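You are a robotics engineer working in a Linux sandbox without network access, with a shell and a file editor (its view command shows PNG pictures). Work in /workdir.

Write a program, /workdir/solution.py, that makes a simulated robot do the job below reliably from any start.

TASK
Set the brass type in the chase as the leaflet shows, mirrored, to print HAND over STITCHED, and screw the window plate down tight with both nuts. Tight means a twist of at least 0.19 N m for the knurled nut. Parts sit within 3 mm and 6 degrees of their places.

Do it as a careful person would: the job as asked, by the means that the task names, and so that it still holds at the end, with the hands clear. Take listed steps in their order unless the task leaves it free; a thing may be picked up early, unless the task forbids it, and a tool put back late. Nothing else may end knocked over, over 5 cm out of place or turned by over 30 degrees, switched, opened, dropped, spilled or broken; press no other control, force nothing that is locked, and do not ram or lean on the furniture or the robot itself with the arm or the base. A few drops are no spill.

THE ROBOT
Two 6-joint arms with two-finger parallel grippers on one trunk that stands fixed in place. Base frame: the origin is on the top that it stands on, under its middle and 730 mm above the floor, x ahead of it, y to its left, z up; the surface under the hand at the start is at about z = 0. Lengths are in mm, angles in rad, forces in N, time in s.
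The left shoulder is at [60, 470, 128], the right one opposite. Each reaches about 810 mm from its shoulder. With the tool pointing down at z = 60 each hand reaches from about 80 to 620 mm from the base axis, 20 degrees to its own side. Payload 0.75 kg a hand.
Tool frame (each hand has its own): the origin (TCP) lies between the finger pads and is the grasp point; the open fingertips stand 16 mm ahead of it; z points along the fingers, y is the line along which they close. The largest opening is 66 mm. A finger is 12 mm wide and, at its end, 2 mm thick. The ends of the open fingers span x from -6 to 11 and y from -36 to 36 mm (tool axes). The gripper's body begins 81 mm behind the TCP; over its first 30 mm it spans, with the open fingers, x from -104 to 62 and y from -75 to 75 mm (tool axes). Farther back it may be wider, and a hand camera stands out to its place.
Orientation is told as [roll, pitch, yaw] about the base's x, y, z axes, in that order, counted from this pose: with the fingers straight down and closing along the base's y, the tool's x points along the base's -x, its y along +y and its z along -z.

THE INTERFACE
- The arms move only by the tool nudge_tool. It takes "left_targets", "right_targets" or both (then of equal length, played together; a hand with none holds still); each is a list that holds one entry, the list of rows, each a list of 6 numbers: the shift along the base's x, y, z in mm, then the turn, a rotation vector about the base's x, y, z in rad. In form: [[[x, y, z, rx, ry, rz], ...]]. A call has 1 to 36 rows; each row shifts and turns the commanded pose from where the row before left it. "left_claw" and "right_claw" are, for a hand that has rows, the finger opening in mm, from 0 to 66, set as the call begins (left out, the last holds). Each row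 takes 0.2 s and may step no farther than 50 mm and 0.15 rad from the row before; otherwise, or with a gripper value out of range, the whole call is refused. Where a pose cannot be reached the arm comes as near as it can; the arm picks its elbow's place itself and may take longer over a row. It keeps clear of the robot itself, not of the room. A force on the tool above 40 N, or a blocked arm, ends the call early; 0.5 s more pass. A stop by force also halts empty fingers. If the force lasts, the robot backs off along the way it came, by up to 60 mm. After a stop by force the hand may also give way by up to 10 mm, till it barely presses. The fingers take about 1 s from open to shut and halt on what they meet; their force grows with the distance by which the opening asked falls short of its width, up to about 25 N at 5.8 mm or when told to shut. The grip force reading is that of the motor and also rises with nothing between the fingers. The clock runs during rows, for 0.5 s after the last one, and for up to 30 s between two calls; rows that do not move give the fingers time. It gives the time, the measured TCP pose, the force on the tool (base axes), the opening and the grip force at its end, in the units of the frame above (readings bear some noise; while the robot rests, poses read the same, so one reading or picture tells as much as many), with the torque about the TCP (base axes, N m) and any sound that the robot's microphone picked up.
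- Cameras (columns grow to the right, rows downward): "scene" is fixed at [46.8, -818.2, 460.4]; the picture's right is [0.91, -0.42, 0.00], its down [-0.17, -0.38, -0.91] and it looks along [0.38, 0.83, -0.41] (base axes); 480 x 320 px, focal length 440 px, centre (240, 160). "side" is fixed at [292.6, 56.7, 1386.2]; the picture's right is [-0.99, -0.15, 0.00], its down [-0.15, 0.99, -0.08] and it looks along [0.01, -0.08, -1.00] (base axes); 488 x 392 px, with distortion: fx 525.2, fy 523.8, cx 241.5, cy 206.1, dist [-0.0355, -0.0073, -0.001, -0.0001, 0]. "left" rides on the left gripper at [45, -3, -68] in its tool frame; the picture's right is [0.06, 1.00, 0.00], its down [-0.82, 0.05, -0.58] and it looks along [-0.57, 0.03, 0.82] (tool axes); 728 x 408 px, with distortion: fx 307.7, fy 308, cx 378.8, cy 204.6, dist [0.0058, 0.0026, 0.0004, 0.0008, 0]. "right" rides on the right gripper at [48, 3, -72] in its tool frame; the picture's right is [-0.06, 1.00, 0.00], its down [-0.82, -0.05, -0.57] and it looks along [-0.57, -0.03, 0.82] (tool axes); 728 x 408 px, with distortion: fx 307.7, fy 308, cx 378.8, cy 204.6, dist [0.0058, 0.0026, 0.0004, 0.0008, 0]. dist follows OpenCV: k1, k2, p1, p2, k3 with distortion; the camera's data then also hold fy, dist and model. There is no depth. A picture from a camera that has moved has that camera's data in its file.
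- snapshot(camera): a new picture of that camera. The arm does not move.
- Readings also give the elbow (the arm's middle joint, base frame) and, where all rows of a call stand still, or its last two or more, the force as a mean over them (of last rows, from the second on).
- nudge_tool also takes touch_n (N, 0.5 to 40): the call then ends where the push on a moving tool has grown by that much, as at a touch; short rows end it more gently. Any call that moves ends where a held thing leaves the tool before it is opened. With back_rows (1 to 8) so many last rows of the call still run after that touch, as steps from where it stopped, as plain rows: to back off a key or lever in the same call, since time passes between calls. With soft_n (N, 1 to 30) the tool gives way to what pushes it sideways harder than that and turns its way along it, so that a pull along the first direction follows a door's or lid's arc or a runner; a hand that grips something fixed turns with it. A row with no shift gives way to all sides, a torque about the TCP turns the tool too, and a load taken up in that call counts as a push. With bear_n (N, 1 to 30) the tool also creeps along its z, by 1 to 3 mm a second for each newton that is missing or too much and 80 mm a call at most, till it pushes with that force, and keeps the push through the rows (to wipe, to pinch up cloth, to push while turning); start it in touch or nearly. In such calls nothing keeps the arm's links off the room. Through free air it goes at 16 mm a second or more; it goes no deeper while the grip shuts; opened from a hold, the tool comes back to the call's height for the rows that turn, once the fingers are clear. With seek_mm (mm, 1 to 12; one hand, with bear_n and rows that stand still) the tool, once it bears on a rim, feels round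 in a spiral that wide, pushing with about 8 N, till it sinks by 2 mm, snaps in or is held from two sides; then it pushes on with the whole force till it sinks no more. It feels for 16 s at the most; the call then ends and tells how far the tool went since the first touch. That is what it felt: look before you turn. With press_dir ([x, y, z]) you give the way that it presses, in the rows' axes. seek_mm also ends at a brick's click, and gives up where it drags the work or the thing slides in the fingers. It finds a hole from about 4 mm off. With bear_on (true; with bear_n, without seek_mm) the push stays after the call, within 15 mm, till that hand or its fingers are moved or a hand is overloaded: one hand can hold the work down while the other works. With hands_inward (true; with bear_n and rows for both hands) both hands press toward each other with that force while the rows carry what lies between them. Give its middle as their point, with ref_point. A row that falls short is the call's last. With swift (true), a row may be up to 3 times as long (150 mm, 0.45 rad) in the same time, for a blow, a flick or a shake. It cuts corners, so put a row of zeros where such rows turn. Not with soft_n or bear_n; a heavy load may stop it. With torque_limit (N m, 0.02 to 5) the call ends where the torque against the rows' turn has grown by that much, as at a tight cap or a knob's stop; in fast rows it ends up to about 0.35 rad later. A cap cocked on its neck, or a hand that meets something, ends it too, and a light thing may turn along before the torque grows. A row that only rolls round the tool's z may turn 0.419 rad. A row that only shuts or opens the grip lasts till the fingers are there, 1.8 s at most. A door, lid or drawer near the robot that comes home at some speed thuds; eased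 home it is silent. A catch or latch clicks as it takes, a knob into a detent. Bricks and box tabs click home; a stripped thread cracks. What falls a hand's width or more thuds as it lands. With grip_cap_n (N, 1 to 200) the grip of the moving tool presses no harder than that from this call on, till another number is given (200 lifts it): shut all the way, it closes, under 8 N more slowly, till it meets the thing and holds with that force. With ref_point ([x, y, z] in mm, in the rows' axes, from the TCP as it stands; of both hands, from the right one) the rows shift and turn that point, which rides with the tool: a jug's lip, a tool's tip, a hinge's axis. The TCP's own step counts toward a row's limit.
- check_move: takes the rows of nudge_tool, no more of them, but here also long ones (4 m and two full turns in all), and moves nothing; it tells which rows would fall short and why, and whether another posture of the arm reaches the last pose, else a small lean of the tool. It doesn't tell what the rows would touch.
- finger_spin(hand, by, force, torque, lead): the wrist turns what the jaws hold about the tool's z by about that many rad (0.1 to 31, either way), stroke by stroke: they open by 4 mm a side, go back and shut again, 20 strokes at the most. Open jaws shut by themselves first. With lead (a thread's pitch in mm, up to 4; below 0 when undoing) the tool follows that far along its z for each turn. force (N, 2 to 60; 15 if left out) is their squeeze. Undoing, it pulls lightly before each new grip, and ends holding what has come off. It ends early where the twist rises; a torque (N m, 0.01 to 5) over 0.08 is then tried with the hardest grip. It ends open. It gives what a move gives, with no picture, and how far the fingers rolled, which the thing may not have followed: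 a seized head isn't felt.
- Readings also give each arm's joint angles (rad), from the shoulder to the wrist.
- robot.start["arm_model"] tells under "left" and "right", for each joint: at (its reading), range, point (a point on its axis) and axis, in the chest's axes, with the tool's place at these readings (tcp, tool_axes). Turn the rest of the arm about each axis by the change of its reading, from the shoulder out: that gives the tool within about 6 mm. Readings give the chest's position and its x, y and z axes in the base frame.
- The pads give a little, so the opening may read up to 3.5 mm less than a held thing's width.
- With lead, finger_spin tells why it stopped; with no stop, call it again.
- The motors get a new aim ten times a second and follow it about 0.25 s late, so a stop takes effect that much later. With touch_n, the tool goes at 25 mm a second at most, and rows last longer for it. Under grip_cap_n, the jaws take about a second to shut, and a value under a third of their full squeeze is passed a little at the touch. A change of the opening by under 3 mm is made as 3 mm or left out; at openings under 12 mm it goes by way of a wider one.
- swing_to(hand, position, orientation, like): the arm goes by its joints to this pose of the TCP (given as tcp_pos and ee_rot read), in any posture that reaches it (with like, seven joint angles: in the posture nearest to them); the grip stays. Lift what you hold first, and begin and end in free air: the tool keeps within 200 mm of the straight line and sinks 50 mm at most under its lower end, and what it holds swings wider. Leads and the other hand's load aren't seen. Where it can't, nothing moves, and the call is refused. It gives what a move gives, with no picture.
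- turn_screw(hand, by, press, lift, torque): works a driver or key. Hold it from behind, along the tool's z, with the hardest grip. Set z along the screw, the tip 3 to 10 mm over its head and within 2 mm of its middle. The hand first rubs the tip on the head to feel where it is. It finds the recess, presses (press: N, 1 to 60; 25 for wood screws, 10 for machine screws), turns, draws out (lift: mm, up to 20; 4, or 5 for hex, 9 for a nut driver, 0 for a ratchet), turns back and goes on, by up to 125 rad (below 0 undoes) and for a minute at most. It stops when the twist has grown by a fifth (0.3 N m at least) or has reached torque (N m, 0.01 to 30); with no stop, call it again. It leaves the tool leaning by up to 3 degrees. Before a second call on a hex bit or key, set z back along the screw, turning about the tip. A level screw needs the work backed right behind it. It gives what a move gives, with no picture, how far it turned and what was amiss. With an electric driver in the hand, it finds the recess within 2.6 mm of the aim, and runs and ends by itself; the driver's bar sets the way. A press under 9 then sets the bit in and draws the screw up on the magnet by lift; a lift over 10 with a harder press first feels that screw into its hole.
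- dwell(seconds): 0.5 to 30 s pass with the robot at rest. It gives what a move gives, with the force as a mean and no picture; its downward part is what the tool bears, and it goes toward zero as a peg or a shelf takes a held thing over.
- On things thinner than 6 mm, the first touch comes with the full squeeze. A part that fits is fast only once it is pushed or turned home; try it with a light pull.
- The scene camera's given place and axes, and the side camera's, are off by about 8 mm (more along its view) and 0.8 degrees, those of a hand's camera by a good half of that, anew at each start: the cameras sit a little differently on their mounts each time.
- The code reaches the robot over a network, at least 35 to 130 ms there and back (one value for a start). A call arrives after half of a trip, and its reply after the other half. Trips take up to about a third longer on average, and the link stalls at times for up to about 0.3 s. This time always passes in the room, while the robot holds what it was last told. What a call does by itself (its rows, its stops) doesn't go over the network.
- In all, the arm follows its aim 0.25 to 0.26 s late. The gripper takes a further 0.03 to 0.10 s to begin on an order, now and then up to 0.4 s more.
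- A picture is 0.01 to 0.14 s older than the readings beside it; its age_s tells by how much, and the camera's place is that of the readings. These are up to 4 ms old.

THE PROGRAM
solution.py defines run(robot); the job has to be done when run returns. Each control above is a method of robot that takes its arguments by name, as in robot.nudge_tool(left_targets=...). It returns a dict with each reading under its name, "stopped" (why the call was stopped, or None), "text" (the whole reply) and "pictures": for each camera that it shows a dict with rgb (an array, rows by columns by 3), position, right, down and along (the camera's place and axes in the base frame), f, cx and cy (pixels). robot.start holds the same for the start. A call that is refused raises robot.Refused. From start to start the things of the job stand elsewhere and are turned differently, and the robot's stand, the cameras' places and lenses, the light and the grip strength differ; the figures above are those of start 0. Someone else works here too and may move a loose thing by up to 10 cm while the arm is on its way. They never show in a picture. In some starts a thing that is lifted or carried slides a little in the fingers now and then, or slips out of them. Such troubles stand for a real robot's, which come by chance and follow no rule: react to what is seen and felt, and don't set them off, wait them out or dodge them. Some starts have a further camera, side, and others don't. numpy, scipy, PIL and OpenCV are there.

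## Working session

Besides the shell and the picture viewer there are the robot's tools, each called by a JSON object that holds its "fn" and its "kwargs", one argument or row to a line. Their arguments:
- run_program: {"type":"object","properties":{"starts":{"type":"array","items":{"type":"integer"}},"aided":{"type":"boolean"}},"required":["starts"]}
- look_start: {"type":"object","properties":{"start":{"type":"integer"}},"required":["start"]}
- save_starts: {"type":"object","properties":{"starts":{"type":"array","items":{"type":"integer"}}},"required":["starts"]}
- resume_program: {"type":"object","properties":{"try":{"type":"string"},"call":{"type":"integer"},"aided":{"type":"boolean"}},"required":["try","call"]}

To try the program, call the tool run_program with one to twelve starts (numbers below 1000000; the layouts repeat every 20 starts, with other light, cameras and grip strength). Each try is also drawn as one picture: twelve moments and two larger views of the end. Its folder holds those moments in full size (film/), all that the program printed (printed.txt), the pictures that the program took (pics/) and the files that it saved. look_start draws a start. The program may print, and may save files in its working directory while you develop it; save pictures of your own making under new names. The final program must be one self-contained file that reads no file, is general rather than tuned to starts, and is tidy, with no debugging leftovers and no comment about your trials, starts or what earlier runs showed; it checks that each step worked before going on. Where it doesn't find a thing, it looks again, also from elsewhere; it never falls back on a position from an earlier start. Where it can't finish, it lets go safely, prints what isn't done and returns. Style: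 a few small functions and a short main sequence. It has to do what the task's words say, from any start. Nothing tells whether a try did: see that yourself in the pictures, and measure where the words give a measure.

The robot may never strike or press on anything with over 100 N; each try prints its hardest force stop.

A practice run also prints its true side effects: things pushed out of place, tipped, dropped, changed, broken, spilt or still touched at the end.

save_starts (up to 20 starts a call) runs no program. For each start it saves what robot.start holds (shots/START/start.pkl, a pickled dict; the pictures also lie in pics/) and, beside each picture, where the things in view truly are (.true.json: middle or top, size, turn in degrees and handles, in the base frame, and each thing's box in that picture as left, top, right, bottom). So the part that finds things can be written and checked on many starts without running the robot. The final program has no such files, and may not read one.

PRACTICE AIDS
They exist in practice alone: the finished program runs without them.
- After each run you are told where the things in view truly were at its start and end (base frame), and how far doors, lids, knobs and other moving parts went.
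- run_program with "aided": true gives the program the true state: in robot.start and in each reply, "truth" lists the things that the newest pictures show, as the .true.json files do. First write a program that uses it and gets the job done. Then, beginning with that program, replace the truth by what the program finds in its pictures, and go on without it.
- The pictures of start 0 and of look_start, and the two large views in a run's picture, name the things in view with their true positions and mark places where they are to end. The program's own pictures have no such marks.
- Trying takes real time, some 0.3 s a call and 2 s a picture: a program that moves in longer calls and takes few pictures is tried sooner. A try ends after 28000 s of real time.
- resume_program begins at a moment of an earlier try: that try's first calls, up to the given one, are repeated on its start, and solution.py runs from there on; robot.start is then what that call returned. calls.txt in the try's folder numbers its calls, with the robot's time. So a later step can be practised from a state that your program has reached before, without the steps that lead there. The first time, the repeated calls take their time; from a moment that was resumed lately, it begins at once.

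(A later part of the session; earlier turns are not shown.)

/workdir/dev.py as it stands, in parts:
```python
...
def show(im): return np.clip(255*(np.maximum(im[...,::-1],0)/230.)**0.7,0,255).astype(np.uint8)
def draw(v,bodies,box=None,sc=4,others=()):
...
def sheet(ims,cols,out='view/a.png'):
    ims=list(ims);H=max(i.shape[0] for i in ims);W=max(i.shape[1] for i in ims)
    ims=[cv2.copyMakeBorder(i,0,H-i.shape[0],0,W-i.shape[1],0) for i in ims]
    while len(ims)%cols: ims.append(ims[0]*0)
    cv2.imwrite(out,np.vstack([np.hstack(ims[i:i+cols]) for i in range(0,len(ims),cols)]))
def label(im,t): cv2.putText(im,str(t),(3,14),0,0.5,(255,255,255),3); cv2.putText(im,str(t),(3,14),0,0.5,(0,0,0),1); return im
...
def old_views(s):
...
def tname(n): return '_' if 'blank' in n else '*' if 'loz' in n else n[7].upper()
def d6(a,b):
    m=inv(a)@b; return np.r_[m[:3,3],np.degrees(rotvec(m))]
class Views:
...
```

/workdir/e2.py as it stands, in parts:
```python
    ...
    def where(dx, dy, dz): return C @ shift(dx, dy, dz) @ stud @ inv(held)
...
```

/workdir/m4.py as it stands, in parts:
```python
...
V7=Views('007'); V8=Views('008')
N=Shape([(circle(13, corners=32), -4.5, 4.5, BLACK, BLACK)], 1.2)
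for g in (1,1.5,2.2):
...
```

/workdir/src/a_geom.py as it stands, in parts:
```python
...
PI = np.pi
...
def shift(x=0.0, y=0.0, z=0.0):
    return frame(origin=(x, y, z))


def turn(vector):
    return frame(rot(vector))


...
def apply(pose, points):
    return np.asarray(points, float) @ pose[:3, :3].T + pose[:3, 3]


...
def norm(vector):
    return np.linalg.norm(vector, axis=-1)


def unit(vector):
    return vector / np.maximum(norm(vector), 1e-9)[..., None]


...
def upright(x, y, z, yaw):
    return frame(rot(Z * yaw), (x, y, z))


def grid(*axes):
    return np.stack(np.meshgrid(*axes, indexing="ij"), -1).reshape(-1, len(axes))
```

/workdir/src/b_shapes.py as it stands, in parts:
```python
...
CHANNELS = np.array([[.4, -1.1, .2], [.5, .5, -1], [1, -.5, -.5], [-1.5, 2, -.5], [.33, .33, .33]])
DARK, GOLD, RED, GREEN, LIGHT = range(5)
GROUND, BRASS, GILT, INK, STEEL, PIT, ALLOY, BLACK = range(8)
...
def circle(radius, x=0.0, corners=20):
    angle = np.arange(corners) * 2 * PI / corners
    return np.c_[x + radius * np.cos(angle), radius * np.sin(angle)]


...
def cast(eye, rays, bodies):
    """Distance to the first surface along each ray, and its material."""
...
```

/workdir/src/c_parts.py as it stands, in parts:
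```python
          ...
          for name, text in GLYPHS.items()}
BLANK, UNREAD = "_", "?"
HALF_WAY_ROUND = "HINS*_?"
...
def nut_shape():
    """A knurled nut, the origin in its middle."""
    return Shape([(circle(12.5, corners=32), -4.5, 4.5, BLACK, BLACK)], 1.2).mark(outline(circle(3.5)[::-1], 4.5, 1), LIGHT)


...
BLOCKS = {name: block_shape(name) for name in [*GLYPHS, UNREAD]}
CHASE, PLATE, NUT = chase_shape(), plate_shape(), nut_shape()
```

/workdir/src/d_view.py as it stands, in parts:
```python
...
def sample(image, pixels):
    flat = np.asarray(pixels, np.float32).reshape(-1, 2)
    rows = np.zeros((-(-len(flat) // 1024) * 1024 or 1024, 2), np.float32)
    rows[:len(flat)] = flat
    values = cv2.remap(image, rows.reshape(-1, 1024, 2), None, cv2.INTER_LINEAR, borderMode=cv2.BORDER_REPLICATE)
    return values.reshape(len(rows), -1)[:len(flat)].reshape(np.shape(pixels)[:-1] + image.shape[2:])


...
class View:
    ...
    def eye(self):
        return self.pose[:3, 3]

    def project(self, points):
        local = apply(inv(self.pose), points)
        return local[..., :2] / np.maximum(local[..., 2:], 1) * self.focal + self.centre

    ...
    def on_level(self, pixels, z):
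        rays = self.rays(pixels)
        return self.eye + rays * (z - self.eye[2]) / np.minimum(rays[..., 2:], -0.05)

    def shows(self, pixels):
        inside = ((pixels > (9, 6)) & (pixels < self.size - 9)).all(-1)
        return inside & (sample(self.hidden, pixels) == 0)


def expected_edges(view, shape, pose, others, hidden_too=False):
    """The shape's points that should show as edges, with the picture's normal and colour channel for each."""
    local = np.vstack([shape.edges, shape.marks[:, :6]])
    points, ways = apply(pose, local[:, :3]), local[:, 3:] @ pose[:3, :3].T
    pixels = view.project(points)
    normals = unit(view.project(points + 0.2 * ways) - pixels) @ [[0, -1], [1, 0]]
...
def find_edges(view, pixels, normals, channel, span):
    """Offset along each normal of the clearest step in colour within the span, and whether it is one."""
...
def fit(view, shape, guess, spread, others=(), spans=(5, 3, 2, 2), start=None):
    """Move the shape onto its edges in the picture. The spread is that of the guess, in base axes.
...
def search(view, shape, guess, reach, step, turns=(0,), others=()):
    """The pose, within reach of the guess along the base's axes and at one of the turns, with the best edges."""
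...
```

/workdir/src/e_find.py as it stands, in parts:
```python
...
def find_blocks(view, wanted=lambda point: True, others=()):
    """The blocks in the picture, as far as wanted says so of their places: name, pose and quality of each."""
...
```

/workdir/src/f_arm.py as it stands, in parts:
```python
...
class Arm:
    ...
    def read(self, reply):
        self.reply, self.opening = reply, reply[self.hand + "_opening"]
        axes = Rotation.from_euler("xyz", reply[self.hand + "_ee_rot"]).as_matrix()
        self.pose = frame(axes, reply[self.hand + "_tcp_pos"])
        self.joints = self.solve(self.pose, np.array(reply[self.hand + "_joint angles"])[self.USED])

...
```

View /workdir/view/a.png

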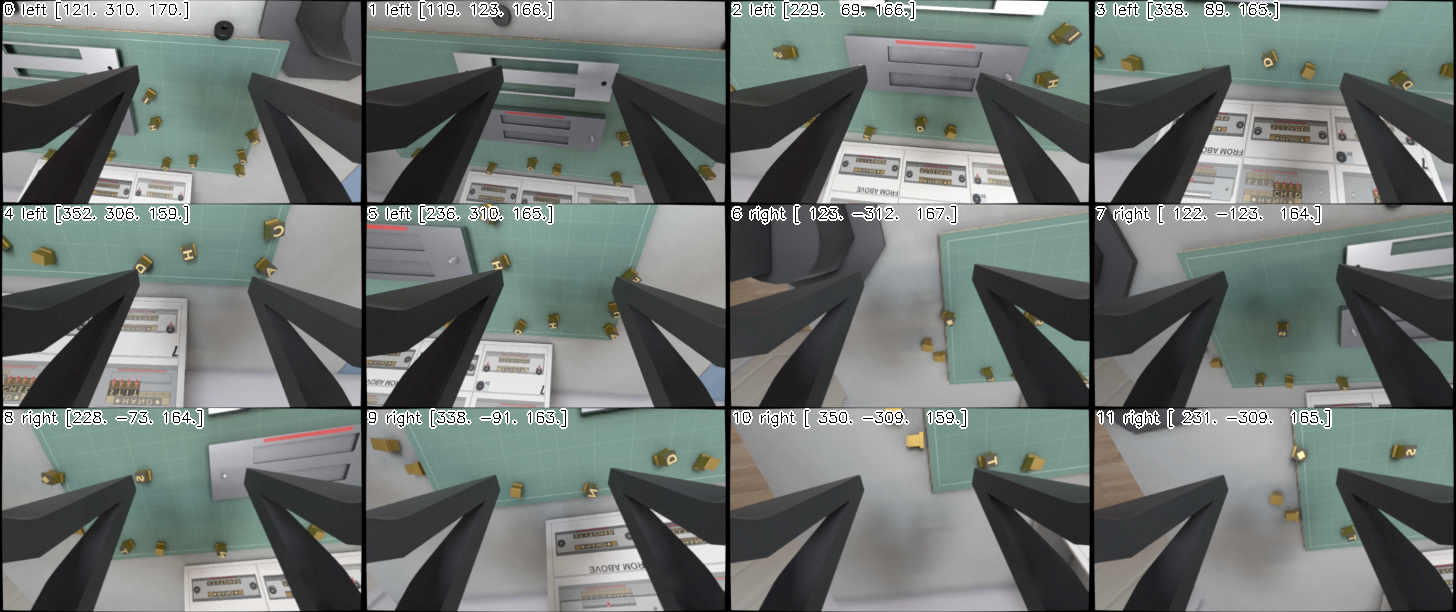

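```bash
cd /workdir && python3 - <<'EOF'
import re
s=open('src/c_parts.py').read()
s=s.replace("circle(12.5, corners=32)","circle(13, corners=32)")
open('src/c_parts.py','w').write(s)
s=open('src/d_view.py').read()
s=s.replace('''        return inside & (sample(self.hidden, pixels) == 0)
''','''        return inside & (sample(self.hidden, pixels) == 0)

    def mat(self, points):
        """For each point: 1 where the green mat shows, -1 where something else does, 0 where nothing does."""
        pixels = self.project(points)
        colour = sample(self.rgb, pixels)
        return np.where(colour[..., 1] > 1.2 * colour[..., 0], 1, -1) * self.shows(pixels)
''')
open('src/d_view.py','w').write(s)
EOF
cat >> src/e_find.py <<'EOF'


def nut_guesses(view):
    """The poses that a nut could have at each dark patch of the picture."""
    dark = cv2.GaussianBlur(view.rgb @ CHANNELS[DARK].astype(np.float32), (0, 0), 1)
    size = int(45 * view.focal[0] / (view.eye[2] - 10)) | 1
    around = cv2.morphologyEx(dark, cv2.MORPH_OPEN, np.ones((size, size), np.uint8))
    patches = (dark > 0.6 * around) & (around < -20) & (view.rgb[..., 0] < 1.4 * view.rgb[..., 2] + 4) & (view.hidden == 0)
    patches = cv2.morphologyEx(patches.astype(np.uint8), cv2.MORPH_OPEN, np.ones((3, 3), np.uint8))
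    _, _, stats, middles = cv2.connectedComponentsWithStats(patches)
    for stat, middle in zip(stats, view.on_level(middles, 15)):
        scale = view.focal[0] / ((middle - view.eye) @ view.pose[:3, 2])
        if 120 < stat[4] / scale ** 2 < 1100 and 17 < max(stat[2:4]) / scale < 50:
            yield [shift(*middle)] + [upright(*middle, yaw) @ turn(Y * PI / 2) for yaw in np.arange(6) * PI / 6]


def find_nuts(view, wanted=lambda point: True):
    found = []
    for guesses in nut_guesses(view):
        if wanted(guesses[0][:3, 3]):
            results = [fit(view, NUT, guess, [15, 15, 15, .3, .3, .3], spans=(6, 4, 3, 2, 2)) for guess in guesses]
            pose, share, count = max(results, key=lambda result: result[1] + 0.1 * (result[0][2, 2] > 0.95))
            if share > 0.6 and count > 30:
                found.append((KNURLED, pose, share))
    return found


def find_flat(views, shape):
    """The chase or the plate, by its outline against the mat: its pose and the quality of the fit."""
    spots = grid(np.arange(-140, 141, 2), np.arange(-140, 141, 2), [0])
    solid = (cast(Z * 5000, unit(spots - Z * 5000), [(shape, np.eye(4))])[1] != GROUND).reshape(141, 141).astype(np.float32)
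    rim = cv2.dilate(solid, np.ones((11, 11), np.uint8)) - solid
    pattern = rim / rim.sum() - solid / solid.sum()
    turned = {angle: cv2.warpAffine(pattern, cv2.getRotationMatrix2D((70, 70), np.degrees(angle), 1), (141, 141))
              for angle in np.arange(45) * PI / 45}
    table, guesses = grid(np.arange(-40, 700, 2), np.arange(-500, 500, 2), [30]).reshape(370, 500, 3), []
    for view in views:
        mat = view.mat(table).astype(np.float32)
        for angle, pattern in turned.items():
            _, score, _, (column, row) = cv2.minMaxLoc(cv2.matchTemplate(mat, pattern, cv2.TM_CCORR))
            guesses.append((score, view, upright(*table[row + 70, column + 70], angle)))
    guesses.sort(key=lambda guess: -guess[0])
    results = [locate(view, shape, guess @ turn(Z * half), (9, 9, 15), 3)
               for _, view, guess in guesses[:4] for half in (0, PI)]
    return max(results, key=lambda result: result[1] * result[2])[:2]


def locate(view, shape, guess, reach, step, others=()):
    """Search for a long, level shape within reach of the guess, then fit it."""
    start = search(view, shape, guess, reach, step, np.array([-1, 0, 1]) * step / 80, others)
    return fit(view, shape, start, [*reach, .04, .04, .05], others, (6, 4, 3, 2, 2))
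EOF
sed -i 's/^BLANK, UNREAD = "_", "?"/BLANK, UNREAD, KNURLED = "_", "?", "o"/' src/c_parts.py
cat > t4.py <<'EOF'
from dev import *
ims=[]
for s in (5,10,13,16):
    st,V,M=old_views(s); V=[v for v in V if v.tag=='survey']; ch=[t for t in st['truth'] if 'chase' in t['name']][0]
    for sh in (CHASE,PLATE):
        t=time.time(); p,q=find_flat(V,sh); print(s,d6(np.eye(4),p),'%.2f'%q,'%.1fs'%(time.time()-t),ch['centre'],ch['yaw'])
    t=time.time()
    for i,v in enumerate(V):
        G=list(nut_guesses(v)); F=find_nuts(v)
        for n,p,q in F: ims.append(label(draw(v,[(NUT,p)],sc=2),'%d/%d %.2f %.1f'%(s,i,q,p[2,2]))); print('   nut',i,p[:3,3],q)
        print(i,len(G),end='; ')
    print(time.time()-t)
sheet(ims,8)
EOF
python3 t4.py
```

```text
5 [243.73  36.42  30.28  -2.72  -1.62 -85.62] 0.97 1.5s [250.0, 46.0, 29.0] -90.0
5 [143.69  37.65  31.58  -0.82   2.54  94.69] 0.98 1.3s [250.0, 46.0, 29.0] -90.0
   nut 0 [ 80.45 231.89  17.32] 0.6212121212121212
   nut 0 [ 70.5  352.7   17.47] 0.6956521739130435
   nut 0 [137.59 146.59  29.  ] 0.873015873015873
0 5;    nut 1 [135.96  92.98  98.8 ] 0.8271604938271605
   nut 1 [509.82 -12.93   6.49] 0.7
1 5;    nut 2 [502.46 108.14  16.52] 0.6631578947368421
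   nut 2 [514.56 -16.07  20.43] 0.6186440677966102
2 7;    nut 3 [588.55 143.77 -31.92] 0.9896907216494846
   nut 3 [702.5   36.9   17.85] 0.8918918918918919
3 7; 4 4; 5 6; 6 1;    nut 7 [464.81  41.13  25.65] 0.8472222222222222
   nut 7 [495.9  -85.59  15.54] 0.9069767441860465
7 7;    nut 8 [467.9  -24.04  35.76] 0.6911764705882353
   nut 8 [466.88  44.47  29.6 ] 0.8589743589743589
   nut 8 [498.61   9.04  22.24] 0.6530612244897959
8 4;    nut 9 [ 278.56 -175.64   -5.07] 0.6285714285714286
9 4;    nut 10 [ 324.26 -160.63  -21.99] 0.6770833333333334
10 1; 11 1; 3.270260810852051
10 [252.31  54.16  30.88   0.44   0.28 -84.83] 0.88 1.4s [250.0, 46.0, 29.0] -90.0
10 [156.4   54.54  30.91   0.68   2.06 -84.54] 0.87 1.3s [250.0, 46.0, 29.0] -90.0
   nut 0 [149.99 160.9   12.11] 0.7241379310344828
0 3;    nut 1 [188.95  85.9   16.5 ] 0.7522123893805309
1 3;    nut 2 [504.59 110.22  20.68] 0.6938775510204082
   nut 2 [512.47 -14.32  19.91] 0.6632653061224489
   nut 2 [617.09 161.27 -12.52] 0.7171717171717171
2 5;    nut 3 [581.19 139.6  -31.78] 0.946236559139785
3 8; 4 2;    nut 5 [251.24 158.24   4.09] 0.7529411764705882
5 2; 6 4;    nut 7 [177.62 -79.73  18.26] 0.9310344827586207
7 3;    nut 8 [179.68 -79.66   9.84] 0.75
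   nut 8 [251.54 149.32  -0.71] 0.8392857142857143
   nut 8 [516.34  56.56  18.17] 0.673469387755102
   nut 8 [509.83 -12.08  37.49] 0.6938775510204082
   nut 8 [548.97 138.61  14.41] 0.9215686274509803
8 7;    nut 9 [508.65  -2.51  15.29] 0.7558139534883721
9 3; 10 3;    nut 11 [ 494.08 -136.71   16.81] 1.0
   nut 11 [ 564.67 -109.82   14.62] 0.7924528301886793
11 5; 3.5951669216156006
13 [256.05  89.69  30.36   1.89   6.64 -88.68] 0.87 1.7s [254.0, 57.0, 29.0] -91.0
13 [163.03  96.12  24.97   3.21   6.37 -88.56] 0.88 1.5s [254.0, 57.0, 29.0] -91.0
   nut 0 [100.7  355.39   2.13] 0.8229166666666666
   nut 0 [151.46 200.02  -4.47] 0.9038461538461539
0 9;    nut 1 [88.37 47.07 -6.74] 0.9137931034482759
   nut 1 [507.39 -62.83  18.44] 1.0
1 4;    nut 2 [200.07 253.74  28.9 ] 0.6344086021505376
   nut 2 [465.34  39.48  19.3 ] 0.6875
   nut 2 [515.23 190.62  18.46] 0.7244897959183674
   nut 2 [594.12 245.26  15.18] 1.0
2 6;    nut 3 [496.33  50.84   9.27] 0.6020408163265306
   nut 3 [585.27 249.5  -23.44] 0.8775510204081632
3 5;    nut 4 [318.5  422.19  -3.18] 0.6082474226804123
4 4; 5 2; 6 1; 7 1;    nut 8 [467.6   69.51  32.27] 0.8701298701298701
   nut 8 [466.41  32.32  40.72] 0.6161616161616161
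8 6; 9 2; 10 1; 11 3; 3.2530059814453125
16 [ 438.23   32.91   39.93    5.28    0.6  -107.49] 0.78 1.6s [425.0, 28.0, 29.0] -106.0
16 [253.64  51.2   29.44  -1.64  -1.63  92.21] 0.91 1.4s [425.0, 28.0, 29.0] -106.0
   nut 0 [263.59 391.22  24.9 ] 0.9912280701754386
0 1; 1 3; 2 2;    nut 3 [619.94 -55.38  25.28] 0.6804123711340206
   nut 3 [623.09  68.95  30.15] 0.6631578947368421
3 6;    nut 4 [301.15 266.24 -10.36] 0.7857142857142857
4 2;    nut 5 [255.16 181.15   3.29] 0.7386363636363636
   nut 5 [250.8  398.11  20.29] 0.8910891089108911
5 5; 6 0;    nut 7 [239.52 -52.83  25.02] 0.6086956521739131
7 3;    nut 8 [192.48  18.6   29.79] 0.625
8 2;    nut 9 [314.26  37.    -6.75] 0.6494845360824743
   nut 9 [563.91 -60.66  34.47] 0.6021505376344086
   nut 9 [611.21 -24.43  23.94] 0.673469387755102
9 5; 10 2;    nut 11 [ 576.06 -149.37   15.39] 0.6567164179104478
11 3; 2.566282272338867
```

View /workdir/view/a.png

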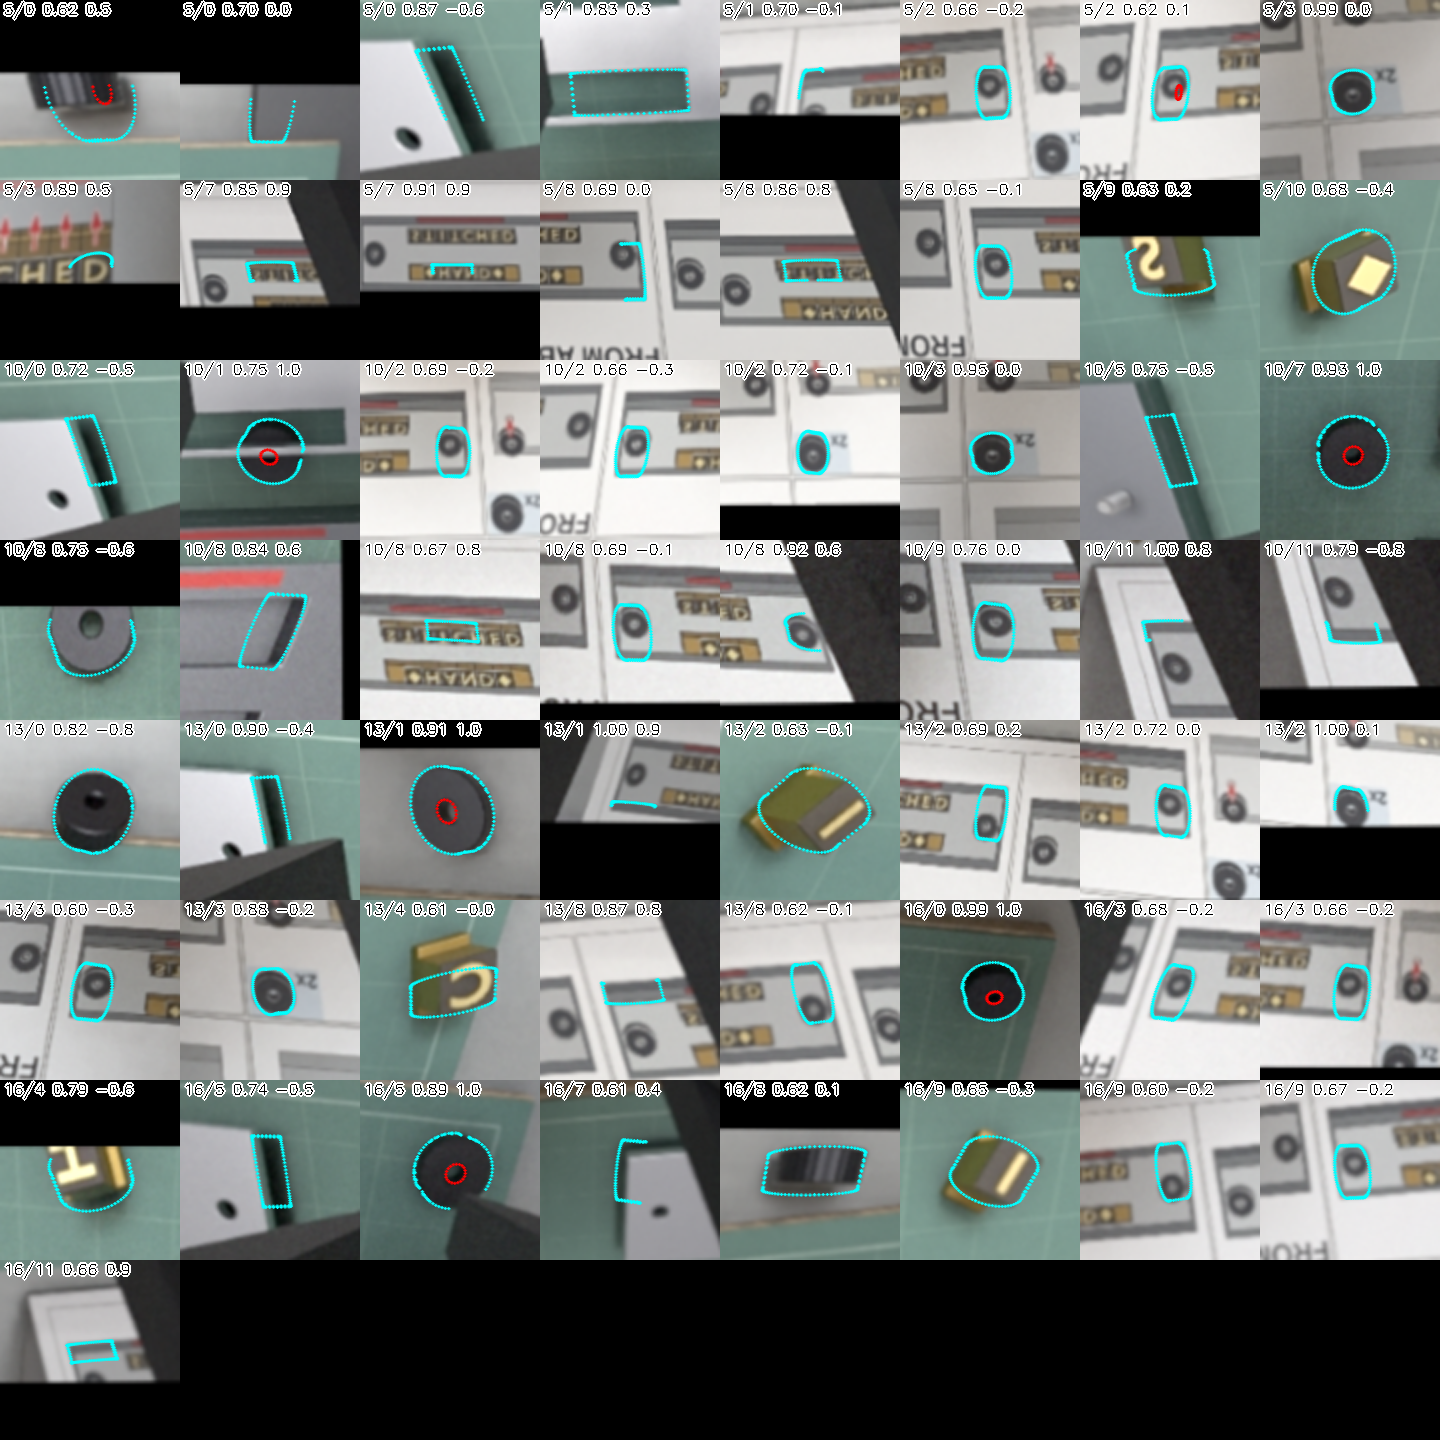

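```bash
cd /workdir && cat runs/007_start1/printed.txt | head -50; cat > t5.py <<'EOF'
from dev import *
V=Views('007')
def drawq(v,sh,p,others=(),box=(120,0,620,260),sc=1.5):
    x0,y0,x1,y1=box; im=cv2.resize(show(v.rgb)[y0:y1,x0:x1],None,fx=sc,fy=sc,interpolation=cv2.INTER_CUBIC)
    l,n,ch=expected_edges(v,sh,p,others); px=v.project(apply(p,l)); off,ok=find_edges(v,px,n,ch,2)
    for u,o,k in zip((px-[x0,y0]+.5)*sc-.5,off,ok): cv2.circle(im,tuple((u*16).astype(int)),18,(0,255,0) if k and abs(o)<.8 else (0,255,255) if k else (0,0,255),-1,cv2.LINE_AA,4)
    return im
if __name__=='__main__':
    print([(i,l['tag']) for i,l in enumerate(V.L)])
    C=upright(299,-7,31,-PI/2); ims=[]
    for i in [7,14,15,16,17,18]:
        v=V[i]; p,q,n=locate(v,CHASE,C,(18,18,9),3); ims.append(label(drawq(v,CHASE,p),'%d %s %.2f %d'%(i,v.tag,q,n))); C=p
    sheet(ims,2)
EOF
python3 t5.py
```

```text
[-47.02  -0.66  67.29] 0.9878048780487805
[-47.49   3.37  70.55] 0.9878048780487805
chase [299.64  -9.09  31.93   0.31  -1.26 -88.98] 0.819672131147541 650
C far [ 3.33  1.2  -5.04  0.26 -1.81  0.81] 0.8777845188786713
  near [ 0.56  0.71  0.62  0.01  1.38 -0.71] 0.8662420382165605 136 hand [-1.1  -1.17 29.27 -0.11 -1.39  0.46]
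  near [ 0.07 -0.06  1.4  -0.02 -0.11  0.31] 0.8717948717948718 136 hand [ 0.12 -0.45 14.46  0.12  0.11 -0.29]
  at [ 0.31  0.06  0.63  0.1   0.09 -0.21] 0.8846153846153846 138 hand [ 0.74  0.34 -0.33 -0.01  0.07 -0.08]
  op 12.9 29.2
  op 12.9
  held [ 0.86  0.   -0.93  0.45 -0.42  0.17] 0.8875 71
   high block in slot [ 0.02 -0.61 50.78 -6.16 -0.64 -0.26] q 0.70 210 0.79 67 C [298.45  -5.04  33.32   0.21  -0.48 -88.98] F [-5.   8.8 -2.9]
   high block in slot [-6.31 -0.07 24.8  -6.56 -0.3   0.68] q 0.73 209 0.71 60 C [297.65  -5.85  31.11   0.63   0.38 -89.48] F [ 0.1 -0.5  1.9]
   low block in slot [-3.86 -2.5  10.9  -6.69  0.6  -0.09] q 0.68 181 0.72 61 C [297.47  -6.43  32.45   0.45   0.19 -89.56] F [ 5.6 -9.5 -1.3]
   low block in slot [-3.57 -2.64 10.79 -6.79  0.42 -0.39] q 0.68 178 0.72 61 C [297.59  -6.3   32.57   0.52   0.18 -89.57] F [ 5.6 -9.5 -1.3]
   down block in slot [-1.81 -3.66  3.87 -6.95 -0.15 -0.31] q 0.70 174 0.71 61 C [297.66  -6.49  31.63   0.51   0.25 -89.53] F [ 5.1 -8.6 -0.6]
   swept block in slot [-1.62 -0.86 -2.82 -7.56  0.44 -0.09] q 0.61 141 0.73 62 C [297.56  -7.05  31.64  -0.13   0.48 -89.48] F [-9.2 10.3  1. ]
   straight block in slot [-3.35  0.57 -3.64  0.02  0.55 -0.95] q 0.63 142 0.65 56 C [297.09  -7.45  31.95   0.06  -0.13 -89.27] F [ 4.6 -7.7 -0.7]
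   slid block in slot [ 6.88  0.09 -3.78 -0.29  0.53  0.1 ] q 0.70 150 0.66 56 C [296.89  -7.54  31.84   0.04  -0.05 -89.28] F [-4.3  8.9 -1.1]
   relaxed block in slot [ 7.4   0.44 -3.48  0.27  0.39 -0.67] q 0.66 138 0.69 59 C [296.92  -7.87  31.62  -0.5    0.31 -89.35] F [ 2.6 -3.6  0.8]
D far [-0.41  0.73 -4.68 -0.66 -0.15  1.77] 0.8962274795038658
  near [-0.99  0.84  2.24 -0.11  0.37 -1.52] 0.9473684210526315 162 hand [ 1.33  0.24 26.72  0.02 -0.56  1.57]
  near [ 0.25  0.11 -0.17 -0.16 -0.53  0.65] 0.9176470588235294 156 hand [ 0.29  0.14 15.01  0.2   0.31 -0.23]
  at [ 0.23  0.4   0.62  0.07  0.19 -0.09] 0.8529411764705882 145 hand [ 0.67  0.   -1.37 -0.18 -0.06 -0.07]
  op 12.9 29.1
  op 12.9
  held [ 0.51 -0.18 -1.34 -0.09 -0.48  0.18] 0.8297872340425532 78
   high block in slot [-2.02 -3.12 48.24 -6.91 -0.49  0.47] q 0.73 235 0.81 75 C [298.43  -6.35  32.74   0.32   0.52 -89.44] F [-4.7  8.4 -1.9]
   high block in slot [-3.39 -0.91 23.31 -7.24  0.51 -0.42] q 0.69 187 0.76 71 C [298.19  -6.31  31.11   0.38   0.38 -89.53] F [ 1.4 -0.5  2. ]
   low block in slot [-2.15 -1.54  8.03 -7.14  0.43 -0.26] q 0.70 208 0.80 75 C [297.97  -6.13  32.38   0.46   0.14 -89.47] F [ 3.8 -7.5 -2. ]
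   low block in slot [-3.53 -2.74 11.03 -7.14 -0.03 -0.27] q 0.66 193 0.82 77 C [297.95  -5.77  32.58   0.63  -0.02 -89.49] F [ 5.  -7.9  0.3]
   down block in slot [-5.39 -2.73 -0.72 -8.06  0.19 -0.24] q 0.65 191 0.79 73 C [297.95  -6.13  32.07   0.61  -0.05 -89.5 ] F [ 3.1 -1.9 17.2]
   swept block in slot [ 2.4  -1.04 -4.18 -8.09 -0.66 -0.25] q 0.61 173 0.81 74 C [298.19  -6.    32.24   0.64  -0.04 -89.52] F [-12.6  11.3   2.9]
   straight block in slot [-3.35  0.42 -4.56  0.46  0.42 -0.29] q 0.69 172 0.79 73 C [297.79  -6.47  32.22   0.06   0.01 -89.49] F [ 3.3 -7.9 -0.4]
   slid block in slot [ 6.98  0.32 -4.48 -0.04  0.23  0.07] q 0.69 161 0.77 71 C [297.5   -7.2   32.14  -0.16   0.2  -89.56] F [-4.4  7.3 -1.6]
   relaxed block in slot [ 7.5   0.56 -1.35  0.56  0.22  0.07] q 0.64 150 0.82 75 C [297.52  -7.6   32.04  -0.49   0.37 -89.51] F [-4.7  6.5 -2. ]
H far [-1.06 -0.51 -3.96 -0.86 -0.4   1.9 ] 0.9261462729317802
  near [ 0.18  0.63  1.21 -0.06  0.14 -1.  ] 0.9371428571428572 164 hand [ 2.06 -0.36 28.16  0.23 -0.39  0.67]
  near [-0.39  0.07  0.7   0.04 -0.25  0.62] 0.9314285714285714 163 hand [-1.7  -2.77 18.3  -0.63  0.49 -0.85]
  at [ 0.07  0.65  0.01  0.08  0.15 -0.17] 0.8505747126436781 148 hand [-1.34 -2.97  1.78 -0.57  0.34  0.06]
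  op 12.9 29.2
  op 12.9
  held [-1.97 -0.2   2.64 -0.21 -0.09 -0.01] 0.9368421052631579 89
   high block in slot [-2.08 -1.9  50.45 -7.06 -0.94  0.01] q 0.75 255 0.81 77 C [298.89  -6.76  32.34   0.34   0.79 -89.62] F [-4.1  7.1 -2.1]
   high block in slot [-2.06  0.85 28.18 -6.15  0.49 -0.07] q 0.68 208 0.79 74 C [298.72  -7.22  30.86  -0.05   0.43 -89.43] F [ 0.4 -1.4  0.5]
   low block in slot [-2.96  0.21  7.5  -7.45  0.71 -0.15] q 0.67 194 0.84 79 C [297.88  -6.68  31.52   0.15   0.11 -89.21] F [ 4.7 -7.9  0.3]
   low block in slot [-3.62 -3.09 11.37 -7.37 -0.39 -0.39] q 0.68 209 0.80 75 C [298.36  -6.83  31.17   0.34   0.05 -89.38] F [ 3.9 -7.7 -0.5]
   down block in slot [-4.12 -3.08 -0.41 -8.62  0.21 -0.64] q 0.63 196 0.79 75 C [298.27  -7.1   31.36   0.54  -0.14 -89.34] F [ 2.4 -2.1 16. ]
   swept block in slot [-0.23 -0.58 -3.5  -8.14 -0.03  0.16] q 0.67 190 0.83 78 C [298.45  -7.21  31.04   0.4   -0.03 -89.5 ] F [-11.3   8.    2.6]
   straight block in slot [-3.31  0.58 -3.97  0.05  0.4  -0.3 ] q 0.67 181 0.77 73 C [298.42  -7.27  31.8    0.18  -0.16 -89.55] F [ 2.9 -7.3 -0.8]
   slid block in slot [ 6.24  0.57 -4.5  -0.38  0.39  0.2 ] q 0.63 166 0.87 83 C [298.46  -7.72  31.83   0.26  -0.2  -89.6 ] F [-3.6  6.7 -0.9]
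[(0, 'plate'), (1, 'plate'), (2, 'plate'), (3, 'plate'), (4, 'plate'), (5, 'plate'), (6, 'plate'), (7, 'chase'), (8, 'far'), (9, 'near'), (10, 'near'), (11, 'at'), (12, 'shut'), (13, 'held'), (14, 'high'), (15, 'high'), (16, 'low'), (17, 'low'), (18, 'down'), (19, 'swept'), (20, 'straight'), (21, 'slid'), (22, 'relaxed'), (23, 'open'), (24, 'after'), (25, 'far'), (26, 'near'), (27, 'near'), (28, 'at'), (29, 'shut'), (30, 'held'), (31, 'high'), (32, 'high'), (33, 'low'), (34, 'low'), (35, 'down'), (36, 'swept'), (37, 'straight'), (38, 'slid'), (39, 'relaxed'), (40, 'open'), (41, 'after'), (42, 'far'), (43, 'near'), (44, 'near'), (45, 'at'), (46, 'shut'), (47, 'held'), (48, 'high'), (49, 'high'), (50, 'low'), (51, 'low'), (52, 'down'), (53, 'swept'), (54, 'straight'), (55, 'slid'), (56, 'relaxed'), (57, 'open'), (58, 'after')]
```

View /workdir/view/a.png

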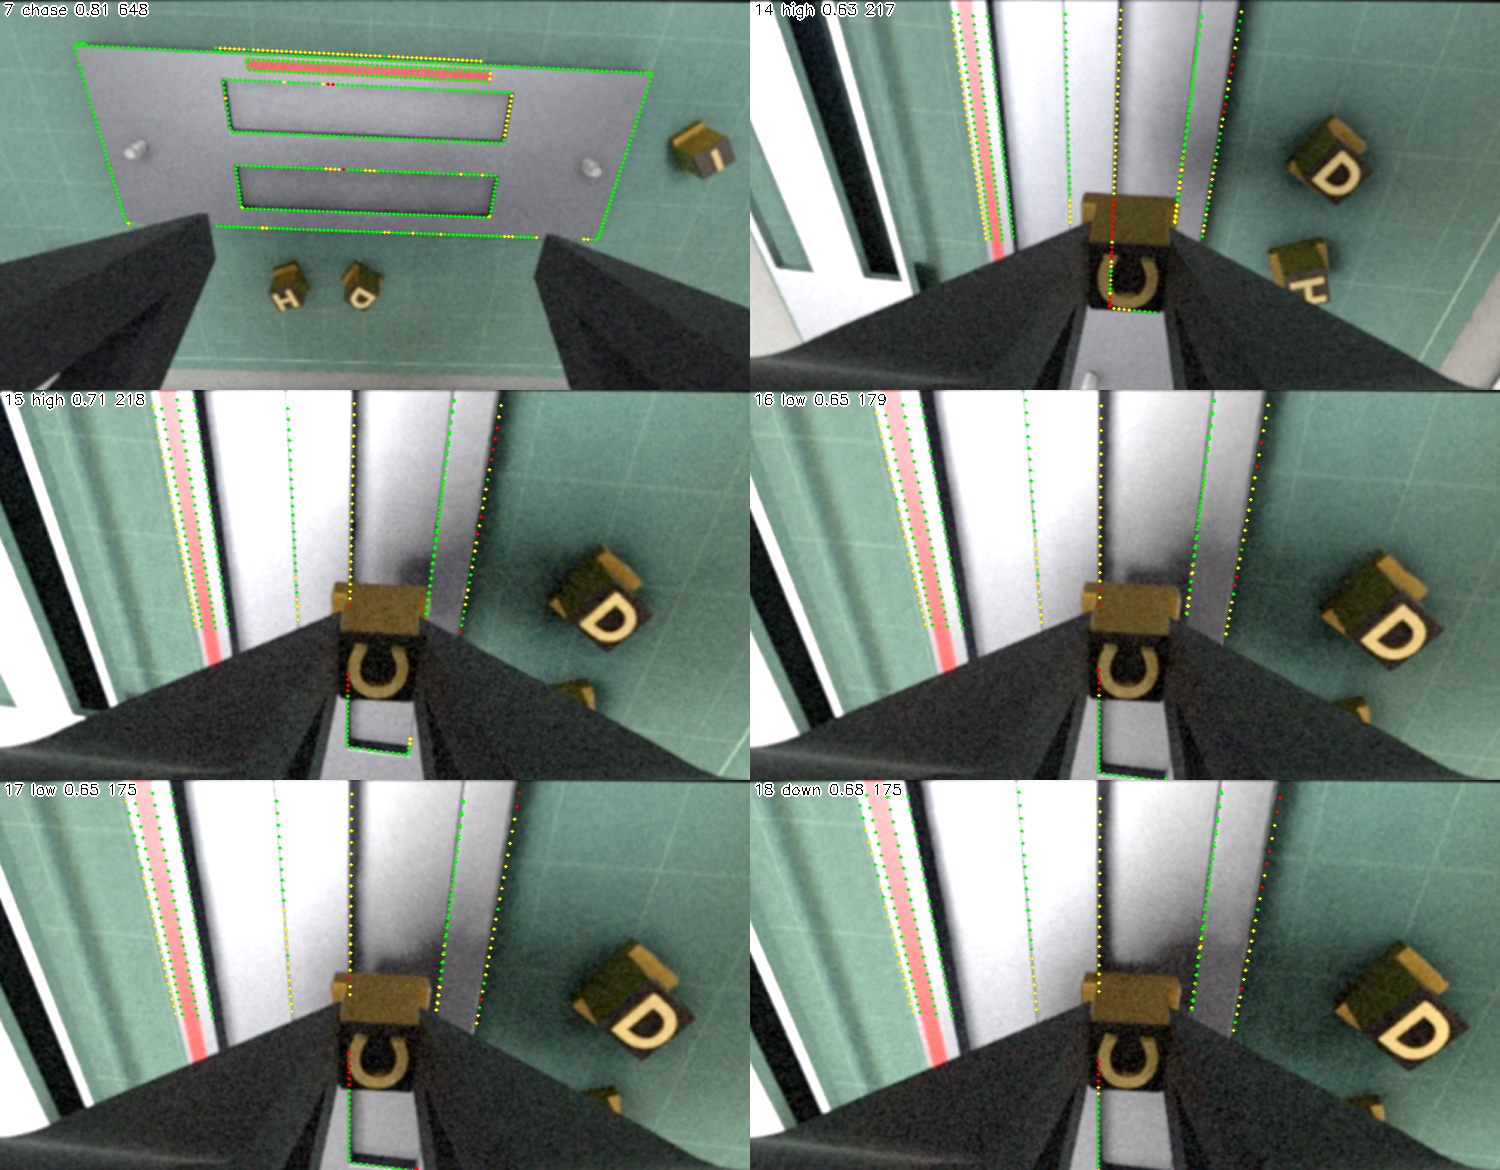

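```bash
cd /workdir && cat > t6.py <<'EOF'
from t5 import *
C=upright(298,-7,32,-PI/2); ims=[]
for i in [23,24,40,41,57,58]:
    v=V[i]; F=find_blocks(v,lambda p: abs(p[0]-315)<15 and abs(p[1])<40); O=[(BLOCKS[n],p) for n,p,q in F]
    p,q,n=locate(v,CHASE,C,(9,9,6),3,O); print(i,d6(np.eye(4),p),q,n)
    for nm,b,qq in F: print('    ',nm,d6(p,b),'%.2f'%qq)
    if i in(24,57,58): ims.append(label(drawq(v,CHASE,p,O,(220,0,500,260),2.6),'%d %s %.2f %d'%(i,v.tag,q,n)))
ims.append(cv2.resize(show(V[57].rgb)[:260,220:500],None,fx=2.6,fy=2.6,interpolation=cv2.INTER_CUBIC))
sheet(ims,2)
EOF
python3 t6.py
```

```text
23 [297.13  -7.4   32.22   0.02   0.36 -89.52] 0.6498194945848376 180
     C [15.86 18.37 -8.98  1.13 -1.5   1.05] 0.78
24 [297.6   -6.93  33.57   0.77   0.14 -89.34] 0.6229946524064172 233
     C [ 16.03  17.96 -10.74   0.02  -1.81  -0.3 ] 0.83
40 [297.66  -7.08  32.31  -0.08   0.18 -89.59] 0.6776315789473685 206
     D [ 0.69 17.96 -9.58  0.93 -1.06  0.74] 0.74
41 [298.02  -7.06  33.01   0.58   0.11 -89.46] 0.6386138613861386 258
     D [  0.72  17.39 -11.3   -0.6   -1.95  -0.73] 0.79
57 [298.2   -7.5   32.2    0.     0.15 -89.74] 0.654434250764526 214
     H [ -14.69   18.17   -9.76    2.31    1.89 -179.46] 0.74
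58 [299.16  -6.69  34.05   1.02   0.04 -89.73] 0.7084233261339092 328
     D [ 0.73 17.37 -8.53 -0.44 -4.28  0.14] 0.74
     H [-14.62  16.92 -12.64  -1.47  -1.47  -0.57] 0.75
```

View /workdir/view/a.png

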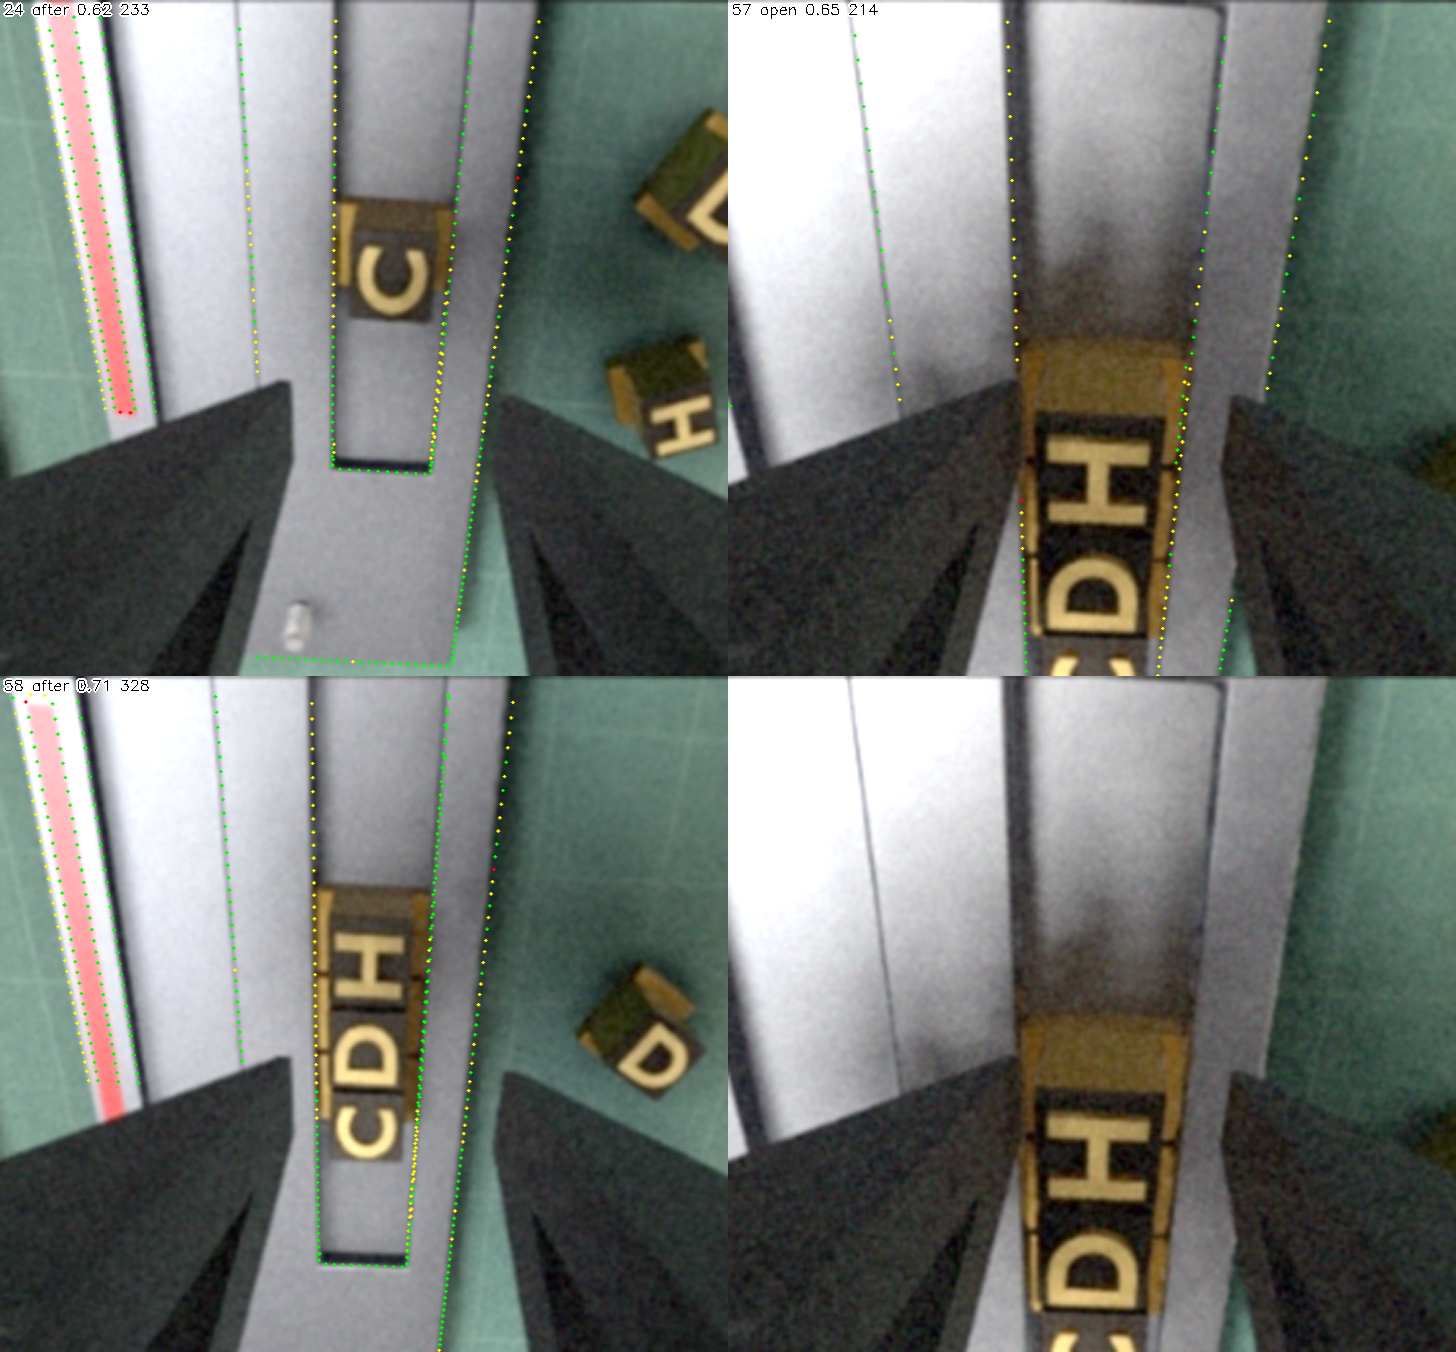

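```bash
cd /workdir && cat > t7.py <<'EOF'
from dev import *
import itertools
rows=[];cr=[]
for s in (5,10,13,16):
    st,V,M=old_views(s); T=[t for t in st['truth'] if 'block' in t['name'] and not t['tilt'] and t['centre'][2]>23]; ch=[t for t in st['truth'] if 'chase' in t['name']][0]
    for v in V:
        P=[]
        for n,p,q in find_blocks(v):
            if q<.8 or p[2,2]<.9: continue
            c=[t for t in T if tname(t['name'])==n and norm(p[:2,3]-t['centre'][:2])<45]
            if len(c)==1: P.append((n,p[:3,3],np.array([*c[0]['centre'][:2],15]),norm(p[:3,3]-v.eye)))
        for a,b in itertools.combinations(P,2):
            d=norm(a[2]-b[2])
            if d>60: rows.append((s,norm(a[1]-b[1])/d,(a[3]+b[3])/2,d))
rows=np.array(rows)
for s in (5,10,13,16):
    r=rows[rows[:,0]==s]; print(s,len(r),np.percentile(r[:,1]*100,[25,50,75]),np.median(r[:,2]))
for lo,hi in ((0,190),(190,230),(230,270),(270,400)):
    r=rows[(rows[:,2]>lo)&(rows[:,2]<=hi)]
    if len(r): print(lo,hi,len(r),np.percentile(r[:,1]*100,[25,50,75]))
import json
print([t for t in json.load(open('shots/0/pics/000_side.true.json'))][:3] if 1 else 0)
EOF
python3 t7.py; head -c 900 shots/0/pics/000_left.true.json
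```

```text
5 66 [103.77 104.51 105.14] 252.69118250086245
10 102 [103.91 104.46 105.2 ] 278.78372279210384
13 57 [103.99 104.77 105.25] 278.521914593144
16 56 [104.21 104.67 105.86] 195.4568093454079
0 190 61 [104.24 104.79 105.19]
190 230 27 [104.67 104.95 105.29]
230 270 62 [103.61 104.18 104.8 ]
270 400 131 [103.92 104.6  105.55]
['time_s', 'things']
{"time_s": 0.0, "things": [{"name": "type chase", "centre": [337.0, -60.0, 29.0], "size": [235.0, 76.0, 28.0], "yaw": -91.0, "tilt": 0, "foot_top_z": [15.0, 43.0], "box": [141, 40, 431, 157]}, {"name": "letter a block", "centre": [290.0, 284.0, 27.0], "size": [15.0, 20.0, 23.0], "yaw": 79.0, "tilt": 0, "foot_top_z": [15.0, 38.0], "box": [663, 72, 712, 103]}, {"name": "letter c block", "centre": [426.0, 287.0, 27.0], "size": [15.0, 20.0, 23.0], "yaw": 152.0, "tilt": 0, "foot_top_z": [15.0, 38.0]}, {"name": "letter d block", "centre": [344.0, 149.0, 27.0], "size": [15.0, 20.0, 23.0], "yaw": 27.0, "tilt": 0, "foot_top_z": [15.0, 38.0], "box": [500, 118, 528, 146]}, {"name": "letter d block", "centre": [458.0, -35.0, 27.0], "size": [15.0, 20.0, 23.0], "yaw": 97.0, "tilt": 0, "foot_top_z": [15.0, 38.0], "box": [315, 198, 332, 221]}, {"name": "letter e block", "centre": [338.0, 267.0, 27.0], "
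```

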